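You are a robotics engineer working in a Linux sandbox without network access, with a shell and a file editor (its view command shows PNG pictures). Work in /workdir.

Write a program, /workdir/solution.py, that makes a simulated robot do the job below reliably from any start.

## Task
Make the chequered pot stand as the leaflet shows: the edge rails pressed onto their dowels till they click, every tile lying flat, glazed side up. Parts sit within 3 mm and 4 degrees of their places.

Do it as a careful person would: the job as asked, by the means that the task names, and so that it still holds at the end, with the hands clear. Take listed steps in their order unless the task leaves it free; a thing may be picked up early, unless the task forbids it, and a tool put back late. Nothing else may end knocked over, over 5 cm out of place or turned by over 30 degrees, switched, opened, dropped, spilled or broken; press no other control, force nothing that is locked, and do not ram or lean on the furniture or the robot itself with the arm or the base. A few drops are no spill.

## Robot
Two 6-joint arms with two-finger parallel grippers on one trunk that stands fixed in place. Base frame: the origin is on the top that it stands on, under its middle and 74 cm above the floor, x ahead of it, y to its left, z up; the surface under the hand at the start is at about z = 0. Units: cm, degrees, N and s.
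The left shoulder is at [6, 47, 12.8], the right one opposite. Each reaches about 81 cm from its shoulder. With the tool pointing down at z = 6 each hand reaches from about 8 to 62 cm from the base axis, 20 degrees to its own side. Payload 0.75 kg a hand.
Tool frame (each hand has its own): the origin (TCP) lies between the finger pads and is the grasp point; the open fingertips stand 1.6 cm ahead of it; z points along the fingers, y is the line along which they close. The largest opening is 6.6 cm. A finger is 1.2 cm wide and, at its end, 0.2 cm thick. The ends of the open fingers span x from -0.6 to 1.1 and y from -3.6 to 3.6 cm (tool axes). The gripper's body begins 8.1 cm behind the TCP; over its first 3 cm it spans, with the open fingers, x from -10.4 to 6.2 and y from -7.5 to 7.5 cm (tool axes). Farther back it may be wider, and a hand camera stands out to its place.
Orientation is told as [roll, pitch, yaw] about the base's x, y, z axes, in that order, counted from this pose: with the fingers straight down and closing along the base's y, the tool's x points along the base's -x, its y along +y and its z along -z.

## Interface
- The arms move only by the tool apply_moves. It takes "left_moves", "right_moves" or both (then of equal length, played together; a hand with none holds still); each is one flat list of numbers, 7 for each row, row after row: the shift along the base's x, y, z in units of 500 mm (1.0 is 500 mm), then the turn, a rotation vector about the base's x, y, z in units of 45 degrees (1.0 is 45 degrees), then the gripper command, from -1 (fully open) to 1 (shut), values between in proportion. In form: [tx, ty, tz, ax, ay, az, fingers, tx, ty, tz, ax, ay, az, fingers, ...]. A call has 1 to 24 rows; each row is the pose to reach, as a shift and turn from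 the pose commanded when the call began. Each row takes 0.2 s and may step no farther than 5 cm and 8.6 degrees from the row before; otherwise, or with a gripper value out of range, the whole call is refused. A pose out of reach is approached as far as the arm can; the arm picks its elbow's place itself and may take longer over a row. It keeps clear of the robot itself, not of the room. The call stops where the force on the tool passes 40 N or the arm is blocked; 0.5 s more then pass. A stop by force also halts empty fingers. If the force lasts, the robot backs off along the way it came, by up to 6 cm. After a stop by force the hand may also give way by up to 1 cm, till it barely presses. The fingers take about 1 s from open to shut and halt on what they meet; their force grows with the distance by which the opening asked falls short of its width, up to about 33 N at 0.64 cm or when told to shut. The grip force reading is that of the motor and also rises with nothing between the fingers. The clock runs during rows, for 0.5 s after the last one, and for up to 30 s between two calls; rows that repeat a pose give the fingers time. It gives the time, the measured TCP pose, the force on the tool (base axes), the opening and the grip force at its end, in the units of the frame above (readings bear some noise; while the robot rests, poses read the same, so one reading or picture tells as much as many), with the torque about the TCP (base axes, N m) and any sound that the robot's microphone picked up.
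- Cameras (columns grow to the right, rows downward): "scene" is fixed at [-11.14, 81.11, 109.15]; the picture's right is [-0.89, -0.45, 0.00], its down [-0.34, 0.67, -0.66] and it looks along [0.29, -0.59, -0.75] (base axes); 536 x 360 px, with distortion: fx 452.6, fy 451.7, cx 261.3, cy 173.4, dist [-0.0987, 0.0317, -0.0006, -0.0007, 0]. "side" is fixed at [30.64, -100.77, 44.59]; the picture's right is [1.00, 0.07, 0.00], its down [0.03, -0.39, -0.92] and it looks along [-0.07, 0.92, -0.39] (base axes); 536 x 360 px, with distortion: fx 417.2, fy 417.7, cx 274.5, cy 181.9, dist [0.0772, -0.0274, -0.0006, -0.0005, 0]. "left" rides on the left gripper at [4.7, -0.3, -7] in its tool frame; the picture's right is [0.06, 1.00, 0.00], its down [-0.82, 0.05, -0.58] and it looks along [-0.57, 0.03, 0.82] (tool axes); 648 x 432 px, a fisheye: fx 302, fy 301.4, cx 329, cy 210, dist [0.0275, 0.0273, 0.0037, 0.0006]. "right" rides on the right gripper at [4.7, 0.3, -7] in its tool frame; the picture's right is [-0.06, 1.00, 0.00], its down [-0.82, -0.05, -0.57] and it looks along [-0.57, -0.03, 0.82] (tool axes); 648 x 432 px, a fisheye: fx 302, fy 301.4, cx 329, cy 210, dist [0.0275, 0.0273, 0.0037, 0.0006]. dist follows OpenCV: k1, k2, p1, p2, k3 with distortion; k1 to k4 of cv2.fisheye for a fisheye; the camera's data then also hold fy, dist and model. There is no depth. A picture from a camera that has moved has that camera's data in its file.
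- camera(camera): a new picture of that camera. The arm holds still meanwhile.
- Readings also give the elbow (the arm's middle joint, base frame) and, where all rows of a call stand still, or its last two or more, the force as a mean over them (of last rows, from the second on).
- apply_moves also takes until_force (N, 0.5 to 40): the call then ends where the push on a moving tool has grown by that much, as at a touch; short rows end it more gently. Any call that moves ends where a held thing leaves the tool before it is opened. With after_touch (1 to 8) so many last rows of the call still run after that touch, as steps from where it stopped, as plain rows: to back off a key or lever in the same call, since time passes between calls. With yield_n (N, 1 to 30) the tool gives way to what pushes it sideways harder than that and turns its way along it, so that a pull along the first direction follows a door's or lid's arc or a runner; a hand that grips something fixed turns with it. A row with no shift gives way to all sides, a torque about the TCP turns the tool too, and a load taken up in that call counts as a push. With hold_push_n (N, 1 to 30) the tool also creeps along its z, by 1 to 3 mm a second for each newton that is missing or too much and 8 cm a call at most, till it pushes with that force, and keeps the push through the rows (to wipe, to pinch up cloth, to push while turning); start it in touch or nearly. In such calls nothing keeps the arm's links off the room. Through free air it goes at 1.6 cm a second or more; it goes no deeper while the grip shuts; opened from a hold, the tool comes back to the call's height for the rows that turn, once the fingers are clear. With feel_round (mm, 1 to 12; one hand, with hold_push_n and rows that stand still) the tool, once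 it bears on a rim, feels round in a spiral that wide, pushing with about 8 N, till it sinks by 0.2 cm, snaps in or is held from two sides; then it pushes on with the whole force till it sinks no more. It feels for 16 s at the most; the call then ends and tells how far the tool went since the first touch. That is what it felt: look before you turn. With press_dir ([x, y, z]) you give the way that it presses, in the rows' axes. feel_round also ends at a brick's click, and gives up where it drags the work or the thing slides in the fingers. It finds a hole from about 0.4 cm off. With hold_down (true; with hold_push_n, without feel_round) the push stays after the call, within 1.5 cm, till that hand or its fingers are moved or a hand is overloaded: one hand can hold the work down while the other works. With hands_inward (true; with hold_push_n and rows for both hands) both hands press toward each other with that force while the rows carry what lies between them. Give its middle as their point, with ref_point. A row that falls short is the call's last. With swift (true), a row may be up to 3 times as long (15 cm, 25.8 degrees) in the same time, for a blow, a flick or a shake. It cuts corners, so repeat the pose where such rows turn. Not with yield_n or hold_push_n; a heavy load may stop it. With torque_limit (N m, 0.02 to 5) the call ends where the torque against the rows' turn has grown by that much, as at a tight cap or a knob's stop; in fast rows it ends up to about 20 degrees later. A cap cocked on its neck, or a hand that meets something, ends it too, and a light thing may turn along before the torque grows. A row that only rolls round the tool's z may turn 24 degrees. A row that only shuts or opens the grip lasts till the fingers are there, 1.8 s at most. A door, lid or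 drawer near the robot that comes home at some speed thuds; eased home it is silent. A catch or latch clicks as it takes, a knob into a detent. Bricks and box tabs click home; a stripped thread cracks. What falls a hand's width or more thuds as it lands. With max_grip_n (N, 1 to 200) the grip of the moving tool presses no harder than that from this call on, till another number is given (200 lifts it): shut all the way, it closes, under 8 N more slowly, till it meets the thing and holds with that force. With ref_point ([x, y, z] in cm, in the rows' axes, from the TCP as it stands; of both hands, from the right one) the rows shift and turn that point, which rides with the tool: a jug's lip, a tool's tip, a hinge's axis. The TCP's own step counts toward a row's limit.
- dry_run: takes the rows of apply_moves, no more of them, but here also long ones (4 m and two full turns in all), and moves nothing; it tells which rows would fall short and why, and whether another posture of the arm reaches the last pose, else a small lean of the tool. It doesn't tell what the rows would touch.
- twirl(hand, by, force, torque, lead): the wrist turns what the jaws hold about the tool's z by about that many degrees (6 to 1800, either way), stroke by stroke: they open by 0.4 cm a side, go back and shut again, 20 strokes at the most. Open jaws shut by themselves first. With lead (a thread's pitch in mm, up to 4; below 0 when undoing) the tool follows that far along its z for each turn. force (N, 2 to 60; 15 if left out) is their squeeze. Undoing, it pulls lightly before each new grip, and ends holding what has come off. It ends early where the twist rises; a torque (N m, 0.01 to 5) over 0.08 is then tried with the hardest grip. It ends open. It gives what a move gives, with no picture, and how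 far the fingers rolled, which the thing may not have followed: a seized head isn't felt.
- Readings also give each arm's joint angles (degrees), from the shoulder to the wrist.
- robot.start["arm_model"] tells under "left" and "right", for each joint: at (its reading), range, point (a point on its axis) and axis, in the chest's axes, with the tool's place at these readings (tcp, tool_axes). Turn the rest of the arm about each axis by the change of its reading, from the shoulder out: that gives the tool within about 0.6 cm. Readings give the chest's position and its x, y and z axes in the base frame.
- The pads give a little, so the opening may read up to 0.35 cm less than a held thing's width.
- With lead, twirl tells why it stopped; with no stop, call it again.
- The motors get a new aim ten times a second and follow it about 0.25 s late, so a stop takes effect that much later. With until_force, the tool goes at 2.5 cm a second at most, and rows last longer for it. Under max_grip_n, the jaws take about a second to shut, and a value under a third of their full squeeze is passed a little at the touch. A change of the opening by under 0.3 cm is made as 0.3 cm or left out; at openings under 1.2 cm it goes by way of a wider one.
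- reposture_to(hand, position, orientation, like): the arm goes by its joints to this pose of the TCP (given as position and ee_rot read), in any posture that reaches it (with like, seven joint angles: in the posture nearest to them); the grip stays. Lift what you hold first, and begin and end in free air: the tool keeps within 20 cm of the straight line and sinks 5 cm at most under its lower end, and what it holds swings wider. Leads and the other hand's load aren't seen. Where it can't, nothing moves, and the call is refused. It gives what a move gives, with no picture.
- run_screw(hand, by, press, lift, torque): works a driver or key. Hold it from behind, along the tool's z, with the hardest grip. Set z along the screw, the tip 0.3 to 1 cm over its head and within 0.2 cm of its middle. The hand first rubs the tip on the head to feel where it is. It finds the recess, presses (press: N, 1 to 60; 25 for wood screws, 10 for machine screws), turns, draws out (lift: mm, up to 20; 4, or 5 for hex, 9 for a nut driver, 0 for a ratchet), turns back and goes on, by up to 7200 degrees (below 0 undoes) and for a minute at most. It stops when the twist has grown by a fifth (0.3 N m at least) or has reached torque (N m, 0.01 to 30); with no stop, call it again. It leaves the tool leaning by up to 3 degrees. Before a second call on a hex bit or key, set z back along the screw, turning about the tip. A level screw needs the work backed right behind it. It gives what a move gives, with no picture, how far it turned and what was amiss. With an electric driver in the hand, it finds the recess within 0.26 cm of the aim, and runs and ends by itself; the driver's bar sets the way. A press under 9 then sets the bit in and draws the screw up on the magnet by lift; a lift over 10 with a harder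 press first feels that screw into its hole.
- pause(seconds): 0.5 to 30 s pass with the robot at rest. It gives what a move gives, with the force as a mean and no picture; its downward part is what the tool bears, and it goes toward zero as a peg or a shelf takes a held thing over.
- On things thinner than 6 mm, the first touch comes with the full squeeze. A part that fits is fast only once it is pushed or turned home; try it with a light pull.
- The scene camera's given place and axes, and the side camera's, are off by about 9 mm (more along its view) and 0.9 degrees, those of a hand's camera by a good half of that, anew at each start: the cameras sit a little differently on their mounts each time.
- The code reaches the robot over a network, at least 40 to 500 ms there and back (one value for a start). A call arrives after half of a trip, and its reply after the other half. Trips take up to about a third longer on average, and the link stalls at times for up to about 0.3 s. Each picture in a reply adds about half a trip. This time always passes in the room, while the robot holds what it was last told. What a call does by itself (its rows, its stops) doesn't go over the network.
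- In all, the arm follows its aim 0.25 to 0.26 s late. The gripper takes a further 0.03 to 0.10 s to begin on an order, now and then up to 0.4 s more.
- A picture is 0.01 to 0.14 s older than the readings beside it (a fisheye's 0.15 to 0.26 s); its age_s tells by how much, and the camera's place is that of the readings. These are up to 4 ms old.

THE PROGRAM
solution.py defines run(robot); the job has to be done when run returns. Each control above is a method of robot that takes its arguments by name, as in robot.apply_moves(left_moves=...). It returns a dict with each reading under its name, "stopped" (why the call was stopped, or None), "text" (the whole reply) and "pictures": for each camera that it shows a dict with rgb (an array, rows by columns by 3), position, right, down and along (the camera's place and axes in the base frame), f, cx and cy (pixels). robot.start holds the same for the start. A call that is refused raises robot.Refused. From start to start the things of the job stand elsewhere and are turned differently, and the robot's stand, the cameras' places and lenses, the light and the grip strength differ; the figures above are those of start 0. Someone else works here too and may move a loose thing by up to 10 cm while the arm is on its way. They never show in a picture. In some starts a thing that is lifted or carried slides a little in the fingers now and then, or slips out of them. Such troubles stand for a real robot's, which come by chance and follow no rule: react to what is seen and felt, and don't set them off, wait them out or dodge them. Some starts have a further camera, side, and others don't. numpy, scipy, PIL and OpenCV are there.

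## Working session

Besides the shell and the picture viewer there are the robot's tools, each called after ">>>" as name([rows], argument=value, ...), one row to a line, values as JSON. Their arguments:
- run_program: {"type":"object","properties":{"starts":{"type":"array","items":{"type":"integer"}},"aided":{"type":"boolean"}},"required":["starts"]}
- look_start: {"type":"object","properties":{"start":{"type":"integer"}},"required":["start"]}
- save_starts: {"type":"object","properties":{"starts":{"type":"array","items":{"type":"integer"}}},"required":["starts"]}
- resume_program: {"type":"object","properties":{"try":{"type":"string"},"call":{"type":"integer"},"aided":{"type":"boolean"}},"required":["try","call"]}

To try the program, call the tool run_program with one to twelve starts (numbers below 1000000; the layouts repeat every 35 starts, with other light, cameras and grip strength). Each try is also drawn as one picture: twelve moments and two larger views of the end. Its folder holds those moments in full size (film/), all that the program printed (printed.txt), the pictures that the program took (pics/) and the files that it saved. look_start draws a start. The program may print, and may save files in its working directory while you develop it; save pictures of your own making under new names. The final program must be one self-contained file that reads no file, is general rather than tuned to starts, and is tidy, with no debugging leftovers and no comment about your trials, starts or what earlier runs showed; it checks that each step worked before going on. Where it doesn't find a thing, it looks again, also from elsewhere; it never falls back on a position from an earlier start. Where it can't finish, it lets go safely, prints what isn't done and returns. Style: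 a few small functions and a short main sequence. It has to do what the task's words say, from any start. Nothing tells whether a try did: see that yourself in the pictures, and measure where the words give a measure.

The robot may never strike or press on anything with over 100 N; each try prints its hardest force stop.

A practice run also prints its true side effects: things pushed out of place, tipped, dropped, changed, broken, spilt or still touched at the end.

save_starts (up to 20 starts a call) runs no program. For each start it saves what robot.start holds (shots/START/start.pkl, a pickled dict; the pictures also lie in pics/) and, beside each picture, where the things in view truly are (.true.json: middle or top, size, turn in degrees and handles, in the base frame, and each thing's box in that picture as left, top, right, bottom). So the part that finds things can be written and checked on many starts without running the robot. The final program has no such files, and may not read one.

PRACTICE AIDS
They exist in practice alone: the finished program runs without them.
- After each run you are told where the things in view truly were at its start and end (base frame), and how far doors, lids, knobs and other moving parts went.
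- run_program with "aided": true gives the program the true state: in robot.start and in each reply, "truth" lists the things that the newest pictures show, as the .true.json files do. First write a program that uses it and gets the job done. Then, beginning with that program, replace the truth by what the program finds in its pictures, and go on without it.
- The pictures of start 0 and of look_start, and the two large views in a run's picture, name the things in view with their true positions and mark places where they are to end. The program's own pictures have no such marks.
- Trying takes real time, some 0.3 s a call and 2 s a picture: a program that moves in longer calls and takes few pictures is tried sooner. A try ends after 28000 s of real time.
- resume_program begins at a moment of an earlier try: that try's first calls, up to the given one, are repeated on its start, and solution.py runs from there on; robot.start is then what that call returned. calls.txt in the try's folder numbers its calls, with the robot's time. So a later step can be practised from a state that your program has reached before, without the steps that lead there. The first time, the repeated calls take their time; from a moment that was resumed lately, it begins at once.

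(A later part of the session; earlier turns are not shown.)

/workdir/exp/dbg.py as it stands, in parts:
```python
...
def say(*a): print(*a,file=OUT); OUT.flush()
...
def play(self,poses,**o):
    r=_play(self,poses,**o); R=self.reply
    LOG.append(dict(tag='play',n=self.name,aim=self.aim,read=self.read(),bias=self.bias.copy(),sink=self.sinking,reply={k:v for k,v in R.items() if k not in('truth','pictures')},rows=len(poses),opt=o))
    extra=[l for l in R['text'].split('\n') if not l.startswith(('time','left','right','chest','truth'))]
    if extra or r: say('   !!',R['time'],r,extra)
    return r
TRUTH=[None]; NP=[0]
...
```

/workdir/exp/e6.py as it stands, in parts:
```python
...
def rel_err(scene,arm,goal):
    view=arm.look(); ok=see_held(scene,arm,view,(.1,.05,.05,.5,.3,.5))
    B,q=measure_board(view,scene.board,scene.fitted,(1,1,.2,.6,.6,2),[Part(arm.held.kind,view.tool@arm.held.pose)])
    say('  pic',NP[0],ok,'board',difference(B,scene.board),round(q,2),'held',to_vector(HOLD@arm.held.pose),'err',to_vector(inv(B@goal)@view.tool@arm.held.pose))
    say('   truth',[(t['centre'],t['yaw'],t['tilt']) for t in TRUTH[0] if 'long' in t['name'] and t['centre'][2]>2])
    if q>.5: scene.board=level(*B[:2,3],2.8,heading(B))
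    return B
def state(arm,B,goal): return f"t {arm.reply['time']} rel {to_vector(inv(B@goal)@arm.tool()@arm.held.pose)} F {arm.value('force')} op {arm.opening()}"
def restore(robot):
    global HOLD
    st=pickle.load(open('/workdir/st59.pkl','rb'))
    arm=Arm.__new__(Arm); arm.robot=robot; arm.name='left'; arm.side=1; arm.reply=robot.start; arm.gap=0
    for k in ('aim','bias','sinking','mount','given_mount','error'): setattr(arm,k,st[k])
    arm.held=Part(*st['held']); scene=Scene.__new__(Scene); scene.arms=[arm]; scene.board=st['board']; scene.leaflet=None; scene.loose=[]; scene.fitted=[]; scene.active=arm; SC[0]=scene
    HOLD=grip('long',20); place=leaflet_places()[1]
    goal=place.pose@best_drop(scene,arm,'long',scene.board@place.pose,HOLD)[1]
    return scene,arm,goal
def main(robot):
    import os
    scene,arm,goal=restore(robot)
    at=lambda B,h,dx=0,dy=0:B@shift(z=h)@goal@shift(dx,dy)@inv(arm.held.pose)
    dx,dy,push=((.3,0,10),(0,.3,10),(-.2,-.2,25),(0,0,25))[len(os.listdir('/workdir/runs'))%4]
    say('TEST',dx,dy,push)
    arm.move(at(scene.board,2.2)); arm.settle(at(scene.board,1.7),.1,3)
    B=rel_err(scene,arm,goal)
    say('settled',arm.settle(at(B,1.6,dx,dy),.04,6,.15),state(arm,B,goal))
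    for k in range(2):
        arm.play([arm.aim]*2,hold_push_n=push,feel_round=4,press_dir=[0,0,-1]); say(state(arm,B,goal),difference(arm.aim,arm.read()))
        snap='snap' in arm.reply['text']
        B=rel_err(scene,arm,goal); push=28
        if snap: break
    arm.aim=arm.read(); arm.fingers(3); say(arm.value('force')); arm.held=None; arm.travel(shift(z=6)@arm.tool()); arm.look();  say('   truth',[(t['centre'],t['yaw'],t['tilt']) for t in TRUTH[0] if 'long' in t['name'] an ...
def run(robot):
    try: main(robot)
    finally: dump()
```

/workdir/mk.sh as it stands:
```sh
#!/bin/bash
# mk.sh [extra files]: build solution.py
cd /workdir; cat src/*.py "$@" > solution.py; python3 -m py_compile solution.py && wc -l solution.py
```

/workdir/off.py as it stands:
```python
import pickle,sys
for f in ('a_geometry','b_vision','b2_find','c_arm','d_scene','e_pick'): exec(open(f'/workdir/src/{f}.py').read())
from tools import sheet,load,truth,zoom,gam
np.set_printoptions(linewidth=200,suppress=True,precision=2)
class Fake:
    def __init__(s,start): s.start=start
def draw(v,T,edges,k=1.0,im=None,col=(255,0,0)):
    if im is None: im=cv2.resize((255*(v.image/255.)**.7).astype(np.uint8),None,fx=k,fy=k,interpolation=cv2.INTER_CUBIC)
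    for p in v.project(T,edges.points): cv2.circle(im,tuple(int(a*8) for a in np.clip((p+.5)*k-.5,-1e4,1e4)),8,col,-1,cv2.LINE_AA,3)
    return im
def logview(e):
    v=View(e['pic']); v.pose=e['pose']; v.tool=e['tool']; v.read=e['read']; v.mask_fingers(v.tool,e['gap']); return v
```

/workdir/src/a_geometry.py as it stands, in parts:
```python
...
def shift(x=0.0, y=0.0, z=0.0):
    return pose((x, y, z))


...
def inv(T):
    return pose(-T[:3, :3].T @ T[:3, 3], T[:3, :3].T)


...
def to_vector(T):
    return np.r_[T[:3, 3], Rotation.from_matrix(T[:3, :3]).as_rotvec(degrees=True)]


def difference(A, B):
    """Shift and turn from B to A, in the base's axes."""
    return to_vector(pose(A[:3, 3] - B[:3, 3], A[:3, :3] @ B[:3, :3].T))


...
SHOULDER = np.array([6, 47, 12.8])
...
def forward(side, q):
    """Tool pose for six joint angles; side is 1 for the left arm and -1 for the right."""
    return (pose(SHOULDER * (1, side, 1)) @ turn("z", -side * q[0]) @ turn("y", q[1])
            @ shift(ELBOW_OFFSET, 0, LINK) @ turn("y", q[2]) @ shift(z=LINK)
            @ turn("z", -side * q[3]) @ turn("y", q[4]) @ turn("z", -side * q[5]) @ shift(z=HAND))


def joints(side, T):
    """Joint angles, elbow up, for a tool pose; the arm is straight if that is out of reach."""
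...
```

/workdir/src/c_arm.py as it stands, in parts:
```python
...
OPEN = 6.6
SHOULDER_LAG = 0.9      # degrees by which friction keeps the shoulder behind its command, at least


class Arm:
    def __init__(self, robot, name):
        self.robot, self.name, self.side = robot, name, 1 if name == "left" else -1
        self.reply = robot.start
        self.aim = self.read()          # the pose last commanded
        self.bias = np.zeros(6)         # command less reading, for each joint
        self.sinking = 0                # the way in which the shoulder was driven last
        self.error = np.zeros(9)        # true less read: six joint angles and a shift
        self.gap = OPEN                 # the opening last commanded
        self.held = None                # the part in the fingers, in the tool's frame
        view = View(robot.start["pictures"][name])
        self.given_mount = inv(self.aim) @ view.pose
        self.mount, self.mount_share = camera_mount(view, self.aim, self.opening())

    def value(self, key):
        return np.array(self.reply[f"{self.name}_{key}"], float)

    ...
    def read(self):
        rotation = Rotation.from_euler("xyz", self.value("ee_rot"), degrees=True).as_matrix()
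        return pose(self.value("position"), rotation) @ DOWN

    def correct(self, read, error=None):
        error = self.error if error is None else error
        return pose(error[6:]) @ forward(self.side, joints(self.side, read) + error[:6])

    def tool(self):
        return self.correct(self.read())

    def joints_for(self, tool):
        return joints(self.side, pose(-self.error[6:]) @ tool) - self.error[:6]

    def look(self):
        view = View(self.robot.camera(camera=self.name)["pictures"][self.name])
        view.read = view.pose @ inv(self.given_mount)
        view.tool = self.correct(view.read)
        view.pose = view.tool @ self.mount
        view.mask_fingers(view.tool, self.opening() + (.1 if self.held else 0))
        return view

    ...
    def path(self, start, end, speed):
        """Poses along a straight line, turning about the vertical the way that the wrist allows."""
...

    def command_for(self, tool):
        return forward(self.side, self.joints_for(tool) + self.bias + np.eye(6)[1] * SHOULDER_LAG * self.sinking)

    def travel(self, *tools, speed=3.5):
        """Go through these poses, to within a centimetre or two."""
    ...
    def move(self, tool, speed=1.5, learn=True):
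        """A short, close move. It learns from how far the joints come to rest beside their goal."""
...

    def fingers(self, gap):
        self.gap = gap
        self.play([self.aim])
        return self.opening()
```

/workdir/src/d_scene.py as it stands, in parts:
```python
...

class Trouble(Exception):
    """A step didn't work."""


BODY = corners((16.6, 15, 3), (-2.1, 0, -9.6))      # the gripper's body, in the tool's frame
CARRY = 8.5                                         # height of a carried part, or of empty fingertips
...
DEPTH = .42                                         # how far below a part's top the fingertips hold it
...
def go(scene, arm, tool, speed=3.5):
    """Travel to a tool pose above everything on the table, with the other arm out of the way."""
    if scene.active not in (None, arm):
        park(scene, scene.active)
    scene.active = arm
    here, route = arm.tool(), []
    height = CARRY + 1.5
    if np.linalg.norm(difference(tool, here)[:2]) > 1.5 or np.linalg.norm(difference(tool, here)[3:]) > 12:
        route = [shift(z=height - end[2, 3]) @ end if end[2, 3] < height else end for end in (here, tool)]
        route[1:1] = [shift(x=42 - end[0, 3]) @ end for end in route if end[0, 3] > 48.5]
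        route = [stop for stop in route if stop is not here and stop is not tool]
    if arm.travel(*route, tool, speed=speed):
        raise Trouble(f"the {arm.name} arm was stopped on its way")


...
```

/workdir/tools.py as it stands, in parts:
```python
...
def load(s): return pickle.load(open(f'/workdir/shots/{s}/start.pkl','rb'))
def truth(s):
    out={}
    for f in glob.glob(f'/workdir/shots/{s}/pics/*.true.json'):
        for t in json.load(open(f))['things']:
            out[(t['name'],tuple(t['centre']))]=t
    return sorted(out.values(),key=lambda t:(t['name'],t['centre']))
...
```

```bash
cd /workdir
cat > /tmp/a.py <<'E'
exec(open('/workdir/off.py').read())
import glob
def jac(side,q):
    T=forward(side,q); return np.stack([difference(forward(side,q+e*1e-3),T)*1e3 for e in np.eye(6)],1)*np.r_[[.01*180/np.pi]*3,1,1,1][:,None]
rows=[]
for f in sorted(glob.glob('runs/01*/log.pkl')):
  for e in pickle.load(open(f,'rb')):
    if e['tag']=='play' and not e['opt'] and not e['reply']['stopped']:
        n=e['n']; s=1 if n=='left' else -1; R=e['reply']
        q=joints(s,e['read']); c=joints(s,e['aim']); tau=jac(s,q).T@np.r_[R[n+'_force'],R[n+'_torque']]
        rows.append(np.r_[int(f[5:8]),s,R['time'],q,c-q,tau])
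rows=np.array(rows)
m=rows[(rows[:,1]==1)&(rows[:,2]>92)&(rows[:,2]<111)]
for j in range(6):
    x,y=m[:,9+j],m[:,15+j]; p=np.polyfit(y,x,1); print(j,'deg/Nm',p[0].round(2),'bias',p[1].round(2),'res',np.std(x-np.polyval(p,y)).round(3),'tau range',y.min().round(2),y.max().round(2),'corr',np.corrcoef(x,y)[0,1].round(2))
for r in rows[(rows[:,0]==11)][:40]: print(r[1:3],r[3:9].round(0),r[9:15],r[15:])
E
python3 /tmp/a.py
```

```text
0 deg/Nm -0.17 bias -0.58 res 0.202 tau range -1.11 1.0 corr -0.33
1 deg/Nm -0.36 bias -0.12 res 0.855 tau range -14.1 3.1 corr -0.81
2 deg/Nm -0.11 bias 0.25 res 0.22 tau range -6.89 4.24 corr -0.77
3 deg/Nm -0.04 bias 2.6 res 0.584 tau range -0.29 0.61 corr -0.01
4 deg/Nm 0.03 bias -1.48 res 0.265 tau range -2.56 2.26 corr 0.13
5 deg/Nm 1.7 bias -2.75 res 0.576 tau range -0.11 0.04 corr 0.11
[-1.   2.2] [ 14. -27. 117.   0.  90.  14.] [-0.14 -0.54  0.7  -0.1  -0.13 -0.34] [ 0.23 -0.19 -2.33  0.15 -1.54  0.01]
[1.  5.9] [ 13. -27. 116.   1.  91.  13.] [ 0.69 -0.41  1.78 -1.02 -1.34  0.57] [ 0.29 -0.27 -2.95  0.28 -1.86  0.02]
[-1.  10.6] [ 53.  31.  54.  11.  81. 143.] [-0.2  -0.64  0.9   1.08 -1.58 -0.58] [ 0.06  2.09  4.37 -0.28  3.25 -0.04]
[-1.  12.4] [ 49.  28.  65.  13.  75. 138.] [-0.68 -2.98  2.21  1.66 -2.15 -1.55] [-0.49 -0.84 -3.8   0.12 -2.8  -0.  ]
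[-1.  14.3] [ 48.  30.  75.  16.  60. 132.] [-0.54 -0.25  1.63  1.97 -1.95 -2.06] [ 0.15 -2.13 -1.83  0.2  -0.41 -0.02]
[-1.  17.8] [50. 32. 67. 16. 80. 93.] [-0.16  0.22 -0.58  0.99  0.29 -0.96] [ 0.54  1.37  3.93 -0.27  2.59  0.03]
[-1.  21.1] [54. 34. 57.  9. 95. 54.] [ 0.08  0.19 -1.5   0.26  1.07 -0.45] [ 0.05  1.1   2.43 -0.15  1.52  0.02]
[-1.  25.1] [ 13. -27. 116.   1.  91.  13.] [ 0.09 -0.69  0.74 -0.22 -0.2   0.07] [ 0.09 -0.09 -2.3   0.15 -1.52  0.04]
[ 1.  29.8] [ 48.  21.  72.  11.  73. 136.] [-0.53  0.41  0.64  1.87 -1.96 -1.36] [ 0.46  1.4   4.22 -0.14  2.98 -0.02]
[ 1.  31.7] [ 47.  26.  79.  16.  59. 131.] [-0.66  0.99  1.05  2.57 -1.8  -2.83] [ 0.44 -2.14 -1.92  0.34 -0.41 -0.01]
[ 1.  35.2] [49. 28. 72. 17. 78. 90.] [-0.14  1.55 -1.47  0.77  0.71 -1.22] [ 0.    1.79  3.99 -0.52  2.25  0.03]
[ 1.  38.7] [52. 29. 62. 10. 94. 52.] [ 0.36  0.9  -1.14 -0.49  0.47 -0.22] [ 0.23  1.21  2.32 -0.05  1.32  0.02]
[ 1. 42.] [64. 12. 80. 19. 95. 66.] [ 0.16 -1.05  0.93  0.1  -0.22 -0.37] [-0.7  -0.02 -3.37  0.17 -2.75 -0.01]
[ 1.  45.4] [ 37. -14. 111.  16.  97.  38.] [ 0.2  -0.22  1.45 -0.61 -1.16 -0.66] [-0.24 -0.06 -2.61  0.44 -1.76  0.04]
[ 1.  48.8] [ -1. -12. 109.   7. 100.   1.] [ 0.94  0.93  0.41 -1.04 -1.54  0.51] [0.34 0.4  2.74 0.09 0.96 0.01]
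[ 1.  52.5] [17. 16. 74. 18. 97. 64.] [ 0.29  1.08 -0.2   0.19 -0.46 -0.33] [ 0.43  1.27  3.78 -0.53  2.47 -0.07]
[ 1.  56.7] [ 10. -25. 114.   7.  92.  11.] [ 1.47 -0.6   1.75 -1.25 -1.49  1.11] [-0.09 -0.01 -2.71  0.2  -1.89  0.02]
[-1. 60.] [69.  9. 86. 11. 89. 64.] [-0.26  0.25 -0.45  0.81  0.19 -0.49] [ 0.13  0.75  3.06 -0.38  1.62 -0.06]
[-1.  63.4] [ 42. -15. 113.   8.  91.  38.] [-0.24 -0.18  0.28 -0.03  0.09 -0.67] [-0.18  0.06 -2.44  0.16 -1.81  0.  ]
[-1.  66.8] [  2. -13. 111.  -1.  95.  -3.] [ 0.16  0.45 -0.19 -0.69 -0.33  0.14] [0.16 0.34 2.39 0.3  0.96 0.03]
[-1.  70.4] [ 24.  21.  68.   3. 102.  20.] [ 0.17  0.36 -0.7   0.12  0.45  0.11] [-0.17  1.3   3.56 -0.26  1.94  0.  ]
[-1.  73.9] [ 14. -28. 118.  -2.  88.   9.] [-0.16 -0.45  0.49 -0.4  -0.14 -0.06] [ 0.32 -0.3  -2.57  0.28 -1.29  0.01]
[ 1.  79.8] [14. 16. 96. 25. 64. 98.] [-0.28  1.66 -0.12  1.56 -0.48 -1.48] [ 0.21 -1.74 -1.2   0.3   0.17 -0.  ]
[ 1.  81.3] [13. 19. 97. 28. 61. 95.] [-0.44  1.69  0.24  1.97 -0.73 -2.07] [ 0.21 -1.58 -1.47  0.38 -0.08 -0.  ]
[ 1.  82.4] [13. 21. 99. 29. 58. 92.] [-0.43  1.95 -0.2   1.82 -0.31 -2.02] [-0.13 -1.73 -2.09  0.4  -0.45 -0.02]
[ 1.  83.7] [13. 22. 99. 30. 57. 92.] [-0.46  1.91 -0.32  1.91 -0.01 -2.03] [-0.17 -1.73 -1.67  0.32 -0.2   0.01]
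[ 1.  84.6] [13. 23. 99. 30. 56. 91.] [-0.53  1.97 -0.24  1.98 -0.02 -2.09] [-0.05 -1.48 -1.92  0.39 -0.44 -0.01]
[ 1.  85.9] [13. 23. 99. 31. 56. 91.] [-0.28  1.92 -0.32  1.32 -0.02 -1.78] [ 0.48 -3.14 -1.71  0.62  0.26 -0.02]
[ 1.  88.1] [13. 21. 97. 29. 62. 93.] [-0.43 -0.61 -0.86  1.56  0.02 -1.46] [-0.45  2.89  2.11 -0.7  -0.11 -0.  ]
[ 1.  93.1] [ 58.  22.  87.  17.  56. 145.] [-0.47  0.98  0.44  2.21 -1.47 -2.22] [ 0.03 -1.08  0.02  0.09  0.42  0.02]
[ 1.  94.6] [ 58.  24.  90.  17.  52. 145.] [-0.45  1.15  0.77  2.46 -1.75 -2.69] [-0.21 -1.62 -1.75  0.12 -0.49  0.01]
[ 1.  95.6] [ 58.  24.  91.  17.  50. 144.] [-0.44  1.    0.85  2.92 -1.89 -3.27] [-0.1  -1.8  -2.19  0.21 -0.71 -0.  ]
[ 1.  96.7] [ 58.  24.  91.  18.  50. 143.] [-0.46 -0.86  0.53  2.81 -1.44 -3.06] [-0.39  0.46 -2.16  0.05 -1.53 -0.04]
[ 1.  97.6] [ 58.  24.  91.  18.  50. 143.] [-0.45 -0.95  0.39  2.68 -1.29 -2.89] [-0.23  1.62  0.49 -0.19 -0.41 -0.02]
[ 1.  98.5] [ 58.  24.  91.  18.  50. 143.] [-0.44 -1.02  0.28  2.57 -1.31 -2.76] [-0.17  1.6   0.33 -0.1  -0.49  0.02]
[ 1.  99.8] [ 58.  24.  91.  18.  50. 144.] [-0.45 -0.93  0.37  2.64 -1.44 -2.87] [-0.39  1.77  0.23 -0.12 -0.62  0.04]
[  1.  102.6] [ 58.  24.  91.  18.  49. 144.] [-0.63  1.25  0.54  3.   -1.48 -3.12] [-0.4  -2.   -1.89  0.17 -0.41  0.03]
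[  1.  104.1] [ 58.  24.  92.  18.  49. 143.] [-0.61  1.59  0.63  3.11 -1.75 -3.31] [-0.47 -6.78 -3.45  0.25  0.14 -0.06]
[  1.  105.6] [ 58.  24.  92.  18.  49. 143.] [-0.6   2.4   0.55  3.01 -1.62 -3.21] [-0.1  -8.66 -4.29  0.46  0.24 -0.08]
[  1.  107.3] [ 58.  24.  92.  18.  49. 143.] [-0.54  3.51  0.53  2.8  -1.58 -2.99] [ 0.32 -8.66 -1.55  0.28  1.66 -0.11]
```

```bash
cd /workdir; python3 - <<'E'
s=open('exp/e6.py').read()
a=s.index('def main'); b=s.index('def run')
s=s[:a]+'''def main(robot):
    scene,arm,goal=restore(robot); rng=np.random.default_rng(0)
    at=lambda h,dx=0,dy=0:scene.board@shift(dx,dy,h)@goal@inv(arm.held.pose)
    R=[]
    def Q(): return joints(1,arm.read())
    def send(*qs): arm.play([forward(1,q) for q in qs])
    for trial in range(20):
        mode='ABDE'[trial%4]; d=rng.normal(0,.25,2)
        arm.bias[1]=0; arm.travel(at(6)); arm.move(at(4.2)); arm.bias[1]=0
        T=at(3.2,*d); g=arm.joints_for(T); errs=[]; b=arm.bias.copy(); way=np.array([0,1,1,0,-1,0.]); c=None
        for it in range(6):
            if mode=='A': arm.move(T); c=joints(1,arm.aim)
            if mode in 'BE':
                c=g+b+[0,1,0,0,0,0]; back=np.array([.5,2.8,1.2,1,-1.5,-1.])
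                if mode=='B': send(c-back,c-back,c-back,c-back/2,c)
                else: send(c-back,c-back,c-back,c-back*.7,c-back*.4,c-back*.2,c-back*.07,c,c)
                b+=(g-Q())*(.9 if it==0 else .5)
            if mode=='D':
                e=g-Q(); act=abs(e)>np.array([.04,.12,.06,.12,.1,.12]); way=np.where(act,np.sign(e),way)
                new=g+b+way*np.array([.08,.95,.22,.15,.15,.15]); c=new if c is None else np.where(act,new,c)
                send(c); b+=(g-Q())*.5*act
            errs.append(difference(T,arm.tool()))
        before=arm.tool(); c=c.copy(); c[1]=Q()[1]+1.1+.7; send(c,c); after=difference(arm.tool(),before)
        say(mode,np.hypot(*np.array(errs)[:,:2].T),'z',np.array(errs)[:,2],'then',after[:3])
        arm.sinking=1
'''+s[b:]
open('exp/e7.py','w').write(s)
E
./mk.sh exp/dbg.py exp/e7.py
```

```text
980 solution.py
```

>>> resume_program(try="011_start2", call=59, aided=true)

```text
start 2: the program ran to its end; ended at 353 s after 180 calls; force stops 0; side effects: stand rail back is still touched; picture: runs/016_start2/film.png
truly, at the start (base frame, cm): blue tile middle [17.7, 12.3, 1.4], turned 106.0 degrees; green tile middle [33.2, 41.6, 1.6], turned -91.0 degrees; blue tile middle [17.3, -22.4, 1.4], turned 27.0 degrees; green tile middle [24.9, -35.2, 1.8], turned 167.0 degrees; blue tile middle [33.4, 29.3, 1.8], turned 75.0 degrees; green tile middle [33.6, -42.8, 1.8], turned 145.0 degrees; blue tile middle [32.5, -32.5, 1.8], turned -87.0 degrees; green tile middle [22.3, -13.6, 1.8], turned -140.0 degrees; blue tile middle [32.5, 20.5, 1.8], turned -91.0 degrees; green tile middle [32.5, -24.5, 1.8], turned -92.0 degrees; blue tile middle [12.0, -34.0, 0.6], turned -3.0 degrees; green tile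 middle [9.4, 23.6, 0.6], turned -1.0 degrees; long edge rail middle [41.5, 27.8, 1.8], turned -90.0 degrees; long edge rail middle [47.0, 27.8, 1.8], turned -90.0 degrees; short edge rail middle [41.5, -32.0, 1.8], turned 0.0 degrees; short edge rail middle [47.0, -32.0, 1.8], turned 0.0 degrees
truly, at the end (base frame, cm): blue tile middle [17.7, 12.3, 1.4], turned 106.0 degrees; green tile middle [33.2, 41.6, 1.6], turned -91.0 degrees; blue tile middle [17.3, -22.4, 1.4], turned 27.0 degrees; green tile middle [24.9, -35.2, 1.8], turned 167.0 degrees; blue tile middle [33.4, 29.3, 1.8], turned 75.0 degrees; green tile middle [33.6, -42.8, 1.8], turned 145.0 degrees; blue tile middle [32.5, -32.5, 1.8], turned -87.0 degrees; green tile middle [22.3, -13.6, 1.8], turned -140.0 degrees; blue tile middle [32.5, 20.5, 1.8], turned -91.0 degrees; green tile middle [32.5, -24.5, 1.8], turned -92.0 degrees; blue tile middle [12.0, -34.0, 0.6], turned -3.0 degrees; green tile middle [9.4, 23.6, 0.6], turned -1.0 degrees; long edge rail middle [41.5, 27.8, 1.8], turned -90.0 degrees; long edge rail middle [28.2, 0.3, 5.9], turned -90.0 degrees; short edge rail middle [41.5, -32.0, 1.8], turned 0.0 degrees; short edge rail middle [47.0, -32.0, 1.8], turned 0.0 degrees
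```

```bash
cd /workdir; sort runs/016_start2/out.txt | cut -c1-200
```

```text
A [0.07 0.11 0.12 0.12 0.15 0.04] z [-0.14 -0.    0.14  0.22  0.23  0.18] then [ 0.06  0.03 -0.72]
A [0.12 0.05 0.08 0.2  0.19 0.17] z [-0.13  0.12  0.18  0.19  0.21  0.24] then [-0.02  0.04 -0.59]
A [0.14 0.1  0.2  0.09 0.06 0.04] z [ 0.21  0.17  0.15 -0.01  0.04  0.04] then [ 0.02  0.04 -0.53]
A [0.15 0.17 0.15 0.08 0.08 0.05] z [-0.14  0.32  0.29  0.12  0.01  0.  ] then [ 0.02  0.04 -0.49]
A [0.32 0.13 0.11 0.05 0.08 0.15] z [-0.04  0.15  0.18  0.19  0.18  0.19] then [-0.03  0.09 -0.54]
B [0.05 0.11 0.18 0.05 0.13 0.03] z [-0.07 -0.17  0.19  0.19  0.01 -0.19] then [-0.1   0.12 -0.8 ]
B [0.18 0.16 0.13 0.13 0.17 0.13] z [ 0.06 -0.03 -0.   -0.07 -0.06  0.1 ] then [-0.12  0.12 -0.57]
B [0.23 0.03 0.08 0.08 0.02 0.14] z [ 0.14 -0.11 -0.09 -0.04  0.04 -0.12] then [-0.13 -0.02 -0.5 ]
B [0.3  0.09 0.09 0.09 0.12 0.09] z [ 0.26 -0.01  0.02  0.01 -0.05 -0.13] then [-0.21  0.01 -0.66]
B [0.39 0.13 0.12 0.14 0.14 0.04] z [ 0.04 -0.05  0.06 -0.08 -0.05 -0.07] then [-0.04 -0.06 -0.41]
D [0.06 0.24 0.1  0.13 0.06 0.07] z [0.24 0.38 0.23 0.15 0.09 0.07] then [-0.1  -0.12 -0.56]
D [0.12 0.14 0.16 0.19 0.15 0.14] z [ 0.24  0.27  0.25  0.22  0.08 -0.1 ] then [ 0.02 -0.05 -0.47]
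D [0.22 0.29 0.2  0.08 0.13 0.17] z [ 0.31  0.39  0.09 -0.   -0.05 -0.04] then [-0.06  0.12 -0.75]
D [0.3  0.06 0.1  0.02 0.14 0.11] z [-0.32 -0.11  0.11  0.12  0.11  0.01] then [-0.1  -0.02 -0.52]
D [0.3  0.29 0.17 0.08 0.02 0.02] z [ 0.33  0.38  0.23  0.01 -0.04 -0.04] then [ 0.    0.02 -0.43]
E [0.06 0.09 0.06 0.08 0.06 0.02] z [-0.04  0.2   0.04 -0.02  0.    0.05] then [-0.09  0.06 -0.68]
E [0.28 0.04 0.09 0.07 0.08 0.07] z [ 0.1   0.02  0.01 -0.02 -0.04  0.01] then [-0.07  0.01 -0.55]
E [0.33 0.06 0.1  0.08 0.03 0.12] z [ 0.14  0.01 -0.02  0.04  0.1  -0.09] then [-0.05  0.04 -0.6 ]
E [0.39 0.1  0.12 0.04 0.06 0.03] z [ 0.1   0.17 -0.05 -0.01  0.06  0.04] then [-0.04  0.05 -0.73]
E [0.55 0.07 0.07 0.04 0.04 0.05] z [-0.54 -0.12  0.12 -0.05  0.01  0.02] then [-0.13  0.01 -0.56]
```

```bash
cd /workdir
python3 - <<'E'
s=open('src/c_arm.py').read()
a=s.index('    def command_for'); b=s.index('    def fingers')
s=s[:a]+'''    def angles(self):
        return joints(self.side, self.read())

    def drive(self, *stages, speed=1.5):
        """Command one set of joint angles after another."""
        start, poses = self.aim, []
        for q in stages:
            end = forward(self.side, q)
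            poses, start = poses + self.path(start, end, speed), end
        if self.play(poses):
            raise Trouble(f"the {self.name} arm ran into something")

    def travel(self, *tools, speed=3.5):
        """Go through these poses, to within a centimetre or two."""
        stages = [self.joints_for(tool) + self.bias * ~LIFT for tool in tools]
        self.drive(*stages, stages[-1], speed=speed)
        miss = self.joints_for(tools[-1]) - self.angles()
        if abs(miss).max() < 6:
            self.bias += .8 * miss * ~LIFT

    def glide(self, tool, gain=.6):
        """Come down on a pose nearby, always in the same way so that friction repeats. Learns from the miss."""
        goal = self.joints_for(tool)
        self.drive(*(goal + self.bias - RUN_UP * left for left in (1, 1, 1, .7, .4, .2, .07, 0, 0)))
        self.bias = np.clip(self.bias + gain * (goal - self.angles()), -6, 6)
        return difference(tool, self.tool())

    def settle(self, tool, tolerance, tries=5):
        """Glide until the tool is that near to its goal."""
        for _ in range(tries):
            miss = self.glide(tool)
            if np.hypot(*miss[:2]) < tolerance and abs(miss[2]) < 1.5 * tolerance and abs(miss[3:]).max() < 7 * tolerance:
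                return True
        return False

    def lever(self, tool):
        """How far the tool sinks for each degree of the shoulder."""
        return np.radians(np.hypot(*(tool[:2, 3] - SHOULDER[:2] * (1, self.side))))

    def raised(self, tool, height):
        """The pose from which the shoulder alone lowers the tool to this one."""
        return self.correct(forward(self.side, self.joints_for(tool) - LIFT * height / self.lever(tool)))

    def push(self, tool, force, rows=2):
        """Command the tool to a pose, with the shoulder wound up to bear down there with that force."""
        q = self.joints_for(tool) + self.bias + LIFT * force * self.lever(tool) / SHOULDER_STIFFNESS
        self.drive(*[q] * rows, speed=.8)

'''+s[b:]
s=s.replace("SHOULDER_LAG = 0.9      # degrees by which friction keeps the shoulder behind its command, at least\n",
'''LIFT = np.arange(6) == 1                            # the shoulder, which is far softer than the other joints
SHOULDER_STIFFNESS = 2.3                            # force times sinking per degree, for each degree of wind-up
RUN_UP = np.array([.5, 2.8, 1.2, 1, -1.5, -1])      # degrees, more than each joint's dead band
''')
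s=s.replace("self.bias = np.zeros(6)         # command less reading, for each joint\n        self.sinking = 0                # the way in which the shoulder was driven last\n","self.bias = 1.0 * LIFT          # command less reading, for each joint\n")
s=s.replace('''class Arm:''','''class Trouble(Exception):
    """A step didn't work."""


class Arm:''')
open('src/c_arm.py','w').write(s)
s=open('src/d_scene.py').read()
s=s.replace('''class Trouble(Exception):
    """A step didn't work."""


''','')
s=s.replace('''    if arm.travel(*route, tool, speed=speed):
        raise Trouble(f"the {arm.name} arm was stopped on its way")
''','''    arm.travel(*route, tool, speed=speed)
''')
open('src/d_scene.py','w').write(s)
s=open('exp/dbg.py').read()
s=s.replace("sink=self.sinking,","")
open('exp/dbg.py','w').write(s)
s=open('exp/e6.py').read()
a=s.index('def main'); b=s.index('def run')
s=s[:a]+'''def tr(arm): arm.look(); say('   truth',[(t['centre'],t['yaw'],t['tilt']) for t in TRUTH[0] if 'long' in t['name'] and t['centre'][2]>2])
def main(robot):
    import os
    scene,arm,goal=restore(robot); arm.bias[1]=1
    at=lambda B,h,dx=0,dy=0:B@shift(z=h)@goal@shift(dx,dy)@inv(arm.held.pose)
    dx,dy,spots=((0,0,(0,7,-7)),(0,.25,(7,-7,0)),(.25,0,(0,)),(-.15,-.15,(0,)))[len(os.listdir('/workdir/runs'))%4]
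    say('TEST',dx,dy,spots)
    arm.glide(at(scene.board,2.2),.9); arm.glide(at(scene.board,1.6))
    B=rel_err(scene,arm,goal)
    say('settled',arm.settle(arm.raised(at(B,1.05,dx,dy),.35),.06),state(arm,B,goal))
    arm.push(at(B,1.05,dx,dy),5); say(' touch',state(arm,B,goal))
    off=np.array([dx,dy],float); aim=off.copy()
    for k in range(6):
        rel=to_vector(inv(B@goal)@arm.tool()@arm.held.pose)
        if rel[2]<.6: break
        aim+=-rel[:2]*1.0
        arm.push(at(B,1.05,*aim),6); say(' slide',aim,state(arm,B,goal))
    rel=to_vector(inv(B@goal)@arm.tool()@arm.held.pose)
    arm.push(at(B,.15,*rel[:2]),5,3); say(' down',state(arm,B,goal)); tr(arm)
    arm.push(at(B,.15,*rel[:2]),-2); arm.fingers(2.8); say(' open',state(arm,B,goal))
    hold=HOLD; arm.held=None; arm.travel(shift(z=3)@arm.tool(),speed=1.5); arm.fingers(0); tr(arm)
    for s in spots:
        tip=B@goal@shift(s,0,DEPTH+.2)@hold
        arm.travel(shift(z=2.5)@tip); arm.glide(shift(z=1.2)@tip,.9); arm.settle(arm.raised(tip,.4),.15)
        for F in (3,8,12,16,20,24,28):
            arm.push(tip,F); say('  press',s,F,arm.reply['time'],to_vector(inv(tip)@arm.tool()),difference(arm.tool(),tip)[2].round(2),arm.value('force'))
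            if 'snap' in arm.reply['text']: break
        arm.push(tip,0); arm.travel(shift(z=3)@tip,speed=1.5); tr(arm)
'''+s[b:]
s=s.replace("'sinking',","")
open('exp/e8.py','w').write(s)
E
python3 -c "
import numpy as np
# stiffness: F*r = k*dq ; lever=r*pi/180 ; dq[deg]=F*r[m]/75*57.3 = F*lever*57.3/100/75*57.3
print(1/(57.3/100/75*57.3))"
./mk.sh exp/dbg.py exp/e8.py
```

```text
2.2842941074349206
997 solution.py
```

>>> resume_program(try="011_start2", call=59, aided=true)

```text
start 2: the program crashed; ended at 153 s after 33 calls; force stops 1, the hardest at 40 N; side effects: stand rail back is still touched; picture: runs/017_start2/film.png
truly, at the start (base frame, cm): blue tile middle [17.7, 12.3, 1.4], turned 106.0 degrees; green tile middle [33.2, 41.6, 1.6], turned -91.0 degrees; blue tile middle [17.3, -22.4, 1.4], turned 27.0 degrees; green tile middle [24.9, -35.2, 1.8], turned 167.0 degrees; blue tile middle [33.4, 29.3, 1.8], turned 75.0 degrees; green tile middle [33.6, -42.8, 1.8], turned 145.0 degrees; blue tile middle [32.5, -32.5, 1.8], turned -87.0 degrees; green tile middle [22.3, -13.6, 1.8], turned -140.0 degrees; blue tile middle [32.5, 20.5, 1.8], turned -91.0 degrees; green tile middle [32.5, -24.5, 1.8], turned -92.0 degrees; blue tile middle [12.0, -34.0, 0.6], turned -3.0 degrees; green tile middle [9.4, 23.6, 0.6], turned -1.0 degrees; long edge rail middle [41.5, 27.8, 1.8], turned -90.0 degrees; long edge rail middle [47.0, 27.8, 1.8], turned -90.0 degrees; short edge rail middle [41.5, -32.0, 1.8], turned 0.0 degrees; short edge rail middle [47.0, -32.0, 1.8], turned 0.0 degrees
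truly, at the end (base frame, cm): blue tile middle [17.7, 12.2, 1.4], turned 105.0 degrees; green tile middle [33.2, 41.6, 1.6], turned -90.0 degrees; blue tile middle [17.3, -22.4, 1.4], turned 27.0 degrees; green tile middle [24.9, -35.2, 1.8], turned 167.0 degrees; blue tile middle [33.4, 29.3, 1.8], turned 75.0 degrees; green tile middle [33.6, -42.8, 1.8], turned 145.0 degrees; blue tile middle [32.5, -32.5, 1.8], turned -87.0 degrees; green tile middle [22.3, -13.6, 1.8], turned -140.0 degrees; blue tile middle [32.5, 20.5, 1.8], turned -91.0 degrees; green tile middle [32.5, -24.5, 1.8], turned -92.0 degrees; blue tile middle [12.0, -34.0, 0.6], turned -3.0 degrees; green tile middle [9.4, 23.6, 0.6], turned -1.0 degrees; long edge rail middle [41.5, 27.8, 1.8], turned -90.0 degrees; long edge rail middle [28.1, 0.0, 3.4], turned -90.0 degrees; short edge rail middle [41.5, -32.0, 1.8], turned 0.0 degrees; short edge rail middle [47.0, -32.0, 1.8], turned 0.0 degrees
Traceback (most recent call last):
  File "solution.py", line 996, in run
    try: main(robot)
         ~~~~^^^^^^^
  File "solution.py", line 992, in main
    arm.push(tip,F); say('  press',s,F,arm.reply['time'],to_vector(inv(tip)@arm.tool()),difference(arm.tool(),tip)[2].round(2),arm.value('force'))
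    ~~~~~~~~^^^^^^^
  File "solution.py", line 610, in push
    self.drive(*[q] * rows, speed=.8)
    ~~~~~~~~~~^^^^^^^^^^^^^^^^^^^^^^^
  File "solution.py", line 574, in drive
    raise Trouble(f"the {self.name} arm ran into something")
<run_path>.Trouble: the left arm ran into something
```

>>> resume_program(try="011_start2", call=59, aided=true)

```text
start 2: the program ran to its end; ended at 144 s after 25 calls; force stops 0; side effects: none; picture: runs/018_start2/film.png
truly, at the start (base frame, cm): blue tile middle [17.7, 12.3, 1.4], turned 106.0 degrees; green tile middle [33.2, 41.6, 1.6], turned -91.0 degrees; blue tile middle [17.3, -22.4, 1.4], turned 27.0 degrees; green tile middle [24.9, -35.2, 1.8], turned 167.0 degrees; blue tile middle [33.4, 29.3, 1.8], turned 75.0 degrees; green tile middle [33.6, -42.8, 1.8], turned 145.0 degrees; blue tile middle [32.5, -32.5, 1.8], turned -87.0 degrees; green tile middle [22.3, -13.6, 1.8], turned -140.0 degrees; blue tile middle [32.5, 20.5, 1.8], turned -91.0 degrees; green tile middle [32.5, -24.5, 1.8], turned -92.0 degrees; blue tile middle [12.0, -34.0, 0.6], turned -3.0 degrees; green tile middle [9.4, 23.6, 0.6], turned -1.0 degrees; long edge rail middle [41.5, 27.8, 1.8], turned -90.0 degrees; long edge rail middle [47.0, 27.8, 1.8], turned -90.0 degrees; short edge rail middle [41.5, -32.0, 1.8], turned 0.0 degrees; short edge rail middle [47.0, -32.0, 1.8], turned 0.0 degrees
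truly, at the end (base frame, cm): blue tile middle [17.7, 12.2, 1.4], turned 106.0 degrees; green tile middle [33.2, 41.6, 1.6], turned -90.0 degrees; blue tile middle [17.3, -22.4, 1.4], turned 27.0 degrees; green tile middle [24.9, -35.2, 1.8], turned 167.0 degrees; blue tile middle [33.4, 29.3, 1.8], turned 75.0 degrees; green tile middle [33.6, -42.8, 1.8], turned 145.0 degrees; blue tile middle [32.5, -32.5, 1.8], turned -87.0 degrees; green tile middle [22.3, -13.6, 1.8], turned -140.0 degrees; blue tile middle [32.5, 20.5, 1.8], turned -91.0 degrees; green tile middle [32.5, -24.5, 1.8], turned -92.0 degrees; blue tile middle [12.0, -34.0, 0.6], turned -3.0 degrees; green tile middle [9.4, 23.6, 0.6], turned -1.0 degrees; long edge rail middle [41.5, 27.8, 1.8], turned -90.0 degrees; long edge rail middle [28.1, 0.3, 3.4], turned -91.0 degrees; short edge rail middle [41.5, -32.0, 1.8], turned 0.0 degrees; short edge rail middle [47.0, -32.0, 1.8], turned 0.0 degrees
```

```bash
cd /workdir; for r in runs/01[78]_start2; do cut -c1-170 $r/out.txt; done
```

```text
TEST 0 0.25 (7, -7, 0)
  pic 1 True board [-0.01  0.04  0.01 -0.05 -0.16 -0.17] 0.8 held [ 0.05  0.01 -0.07  0.36  0.23 -0.22] err [ 0.25 -0.04  1.52  0.08 -0.2  -0.  ]
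   truth [([28.1, 0.1, 4.8], -90.0, 1)]
settled True t 111.2 rel [-0.1   0.2   1.48 -0.3   0.45 -0.05] F [ 2.7 -1.2  4.1] op 1.7
 touch t 112.7 rel [-0.03  0.16  0.93  0.02  0.04 -0.17] F [-1.9  6.9 17.5] op 1.73
 slide [0.03 0.09] t 113.8 rel [-0.04  0.16  0.92  0.12 -0.07 -0.29] F [-7.2 12.9 15.7] op 1.73
 slide [ 0.07 -0.07] t 114.9 rel [-0.04  0.16  0.92  0.21 -0.07 -0.32] F [-8.3 13.1 16. ] op 1.7
 slide [ 0.12 -0.23] t 116.0 rel [-0.05  0.16  0.91  0.31 -0.08 -0.35] F [-9.6 14.7 17.9] op 1.73
 slide [ 0.17 -0.39] t 117.2 rel [ 0.13 -0.02 -0.03  0.75 -0.97 -0.28] F [-5.4  7.8 10.9] op 1.73
 down t 118.5 rel [ 0.09 -0.02 -0.05  0.37 -0.55 -0.12] F [ 0.7  2.7 22.5] op 1.7
   truth [([28.1, 0.0, 3.6], -90.0, 1)]
 open t 121.5 rel [ 0.18  0.06 -0.14  0.1  -0.46 -0.37] F [ 4.4 -6.6  0.6] op 2.82
   truth [([28.1, 0.0, 3.5], -90.0, 0)]
  press 7 3 132.6 [ 0.21  0.11 -0.03  0.1   0.21  0.12] 0.09 [-5.1  5.8 10.4]
   !! 133.9 None ['heard: snap']
  press 7 8 133.9 [ 0.19  0.1   0.02 -0.2   0.41 -0.15] 0.04 [-4.4  7.2 24.4]
   truth [([28.1, 0.0, 3.4], -90.0, 0)]
  press -7 3 149.3 [ 0.08 -0.05 -0.2   0.03  0.25  0.08] 0.21 [-3.3  9.5 14.3]
  press -7 8 150.9 [ 0.29 -0.11 -0.09  0.07  0.56  0.01] 0.18 [-4.8 10.6 23.9]
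  press -7 12 152.4 [ 0.3  -0.12 -0.07 -0.03  0.65  0.02] 0.17 [-5.4 18.4 34.7]
   !! 153.2 stopped in row 1 (left hand): the force on the tool passed its limit at 40 N (the readings are from after the stop); the commanded pose is now the measured on
TEST 0.25 0 (0,)
  pic 1 True board [-0.01  0.04  0.01 -0.05 -0.16 -0.17] 0.8 held [ 0.05  0.01 -0.07  0.36  0.23 -0.22] err [ 0.25 -0.04  1.52  0.08 -0.2  -0.  ]
   truth [([28.1, 0.1, 4.8], -90.0, 1)]
settled False t 119.9 rel [ 0.21  0.1   1.54 -0.11  0.54  0.16] F [ 1.5 -2.3  3.4] op 1.7
 touch t 121.4 rel [ 0.23  0.12  1.06  0.12  0.13 -0.12] F [-7.6 13.2 16.7] op 1.7
 slide [ 0.02 -0.12] t 122.6 rel [ 0.06  0.05 -0.06  0.74 -0.73 -0.02] F [-4.   5.7  9.5] op 1.73
 down t 123.9 rel [ 0.04  0.06 -0.12  0.55 -0.41  0.09] F [ 1.   2.2 22.8] op 1.7
   truth [([28.0, 0.0, 3.5], -90.0, 0)]
 open t 126.9 rel [-0.05  0.43 -0.11  0.64 -0.28 -0.07] F [ 2.1 -7.1  2.8] op 2.75
   truth [([28.0, 0.3, 3.5], -91.0, 0)]
   !! 140.5 None ['heard: snap']
  press 0 3 140.5 [-0.01 -0.12 -0.15  0.3   0.29 -0.13] 0.14 [-1.1  6.9 13.1]
   truth [([28.1, 0.3, 3.4], -91.0, 0)]
```

```bash
cd /workdir
python3 - <<'E'
import pickle
L=pickle.load(open('/workdir/runs/018_start2/log.pkl','rb'))
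for e in L:
    if e['tag']=='play' and 'snap' in e['reply']['text']: print({k:v for k,v in e['reply'].items() if not k.startswith(('left','right','chest','text'))})
E
cat > /tmp/a.py <<'E'
exec(open('/workdir/off.py').read())
# where the mat lies, from flat tiles at z=1.8 / 0.6 and tilted ones
import collections
on=[];off=[];ed=[]
for s in range(35):
    tr=truth(s); L=[t for t in tr if 'long' in t['name']]
    if not L: continue
    yb=L[0]['centre'][1]-27.8
    for t in tr:
        if 'tile' in t['name']:
            c=(t['centre'][0],round(t['centre'][1]-yb,1))
            (ed if t['tilt']>3 else on if t['centre'][2]>1.5 else off).append(c)
on=np.array(on);ed=np.array(ed);off=np.array(off)
print(on.min(0),on.max(0),off.min(0),off.max(0),len(on),len(ed),len(off)); print(sorted(map(tuple,ed.tolist())))
E
python3 /tmp/a.py
```

```text
{'stopped': None, 'time': 140.5, 'heard': 'snap'}
[ 19.1 -44.9] [44.7 40.7] [  3.2 -36.8] [16.5 36.9] 272 95 53
[(16.0, -20.7), (16.1, -15.2), (16.2, 10.1), (16.2, 24.6), (16.3, -31.1), (16.3, -23.5), (16.3, -18.1), (16.5, 14.8), (16.6, -20.2), (16.6, 17.1), (16.6, 17.1), (16.7, -22.4), (16.8, -39.6), (16.8, -4.9), (16.8, -4.3), (16.8, 31.1), (16.9, 21.8), (16.9, 38.6), (17.0, -8.2), (17.0, -0.8), (17.1, 15.6), (17.1, 24.0), (17.2, 34.0), (17.3, -22.4), (17.3, 37.3), (17.4, -27.3), (17.5, 9.4), (17.5, 13.0), (17.5, 20.8), (17.5, 24.4), (17.6, 41.5), (17.7, -17.9), (17.7, -17.4), (17.7, -3.6), (17.7, 12.3), (17.8, -10.5), (17.8, -8.8), (17.9, 20.6), (18.0, -33.7), (18.0, 0.8), (18.0, 7.4), (18.1, 38.3), (18.2, -27.9), (18.3, 7.3), (18.4, -21.5), (18.4, 6.2), (18.5, -1.3), (18.5, 28.7), (18.5, 40.2), (18.6, -9.9), (18.6, 34.6), (18.7, -6.1), (18.7, 1.8), (18.7, 11.9), (18.7, 37.2), (18.8, -23.3), (18.8, 1.8), (20.6, -45.5), (21.1, -45.5), (22.9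, 41.5), (24.1, 42.5), (25.3, -46.0), (25.3, 41.3), (25.6, 42.4), (25.7, -46.0), (26.6, -46.3), (27.3, -45.8), (30.9, -45.4), (32.1, -46.1), (32.7, 41.7), (32.9, 42.6), (33.2, 41.6), (33.2, 42.2), (33.3, 41.9), (33.8, 42.0), (33.9, -45.5), (34.0, 42.2), (34.5, -46.3), (34.9, 41.6), (36.8, -46.3), (37.5, -45.3), (38.2, -45.7), (38.7, -46.2), (40.6, -46.2), (41.1, -46.1), (41.3, -45.3), (41.9, -45.7), (42.1, -45.4), (43.9, -45.8), (52.0, -33.6), (52.0, 33.3), (52.1, 24.1), (52.2, 25.8), (52.4, -39.9), (52.4, 23.6)]
```

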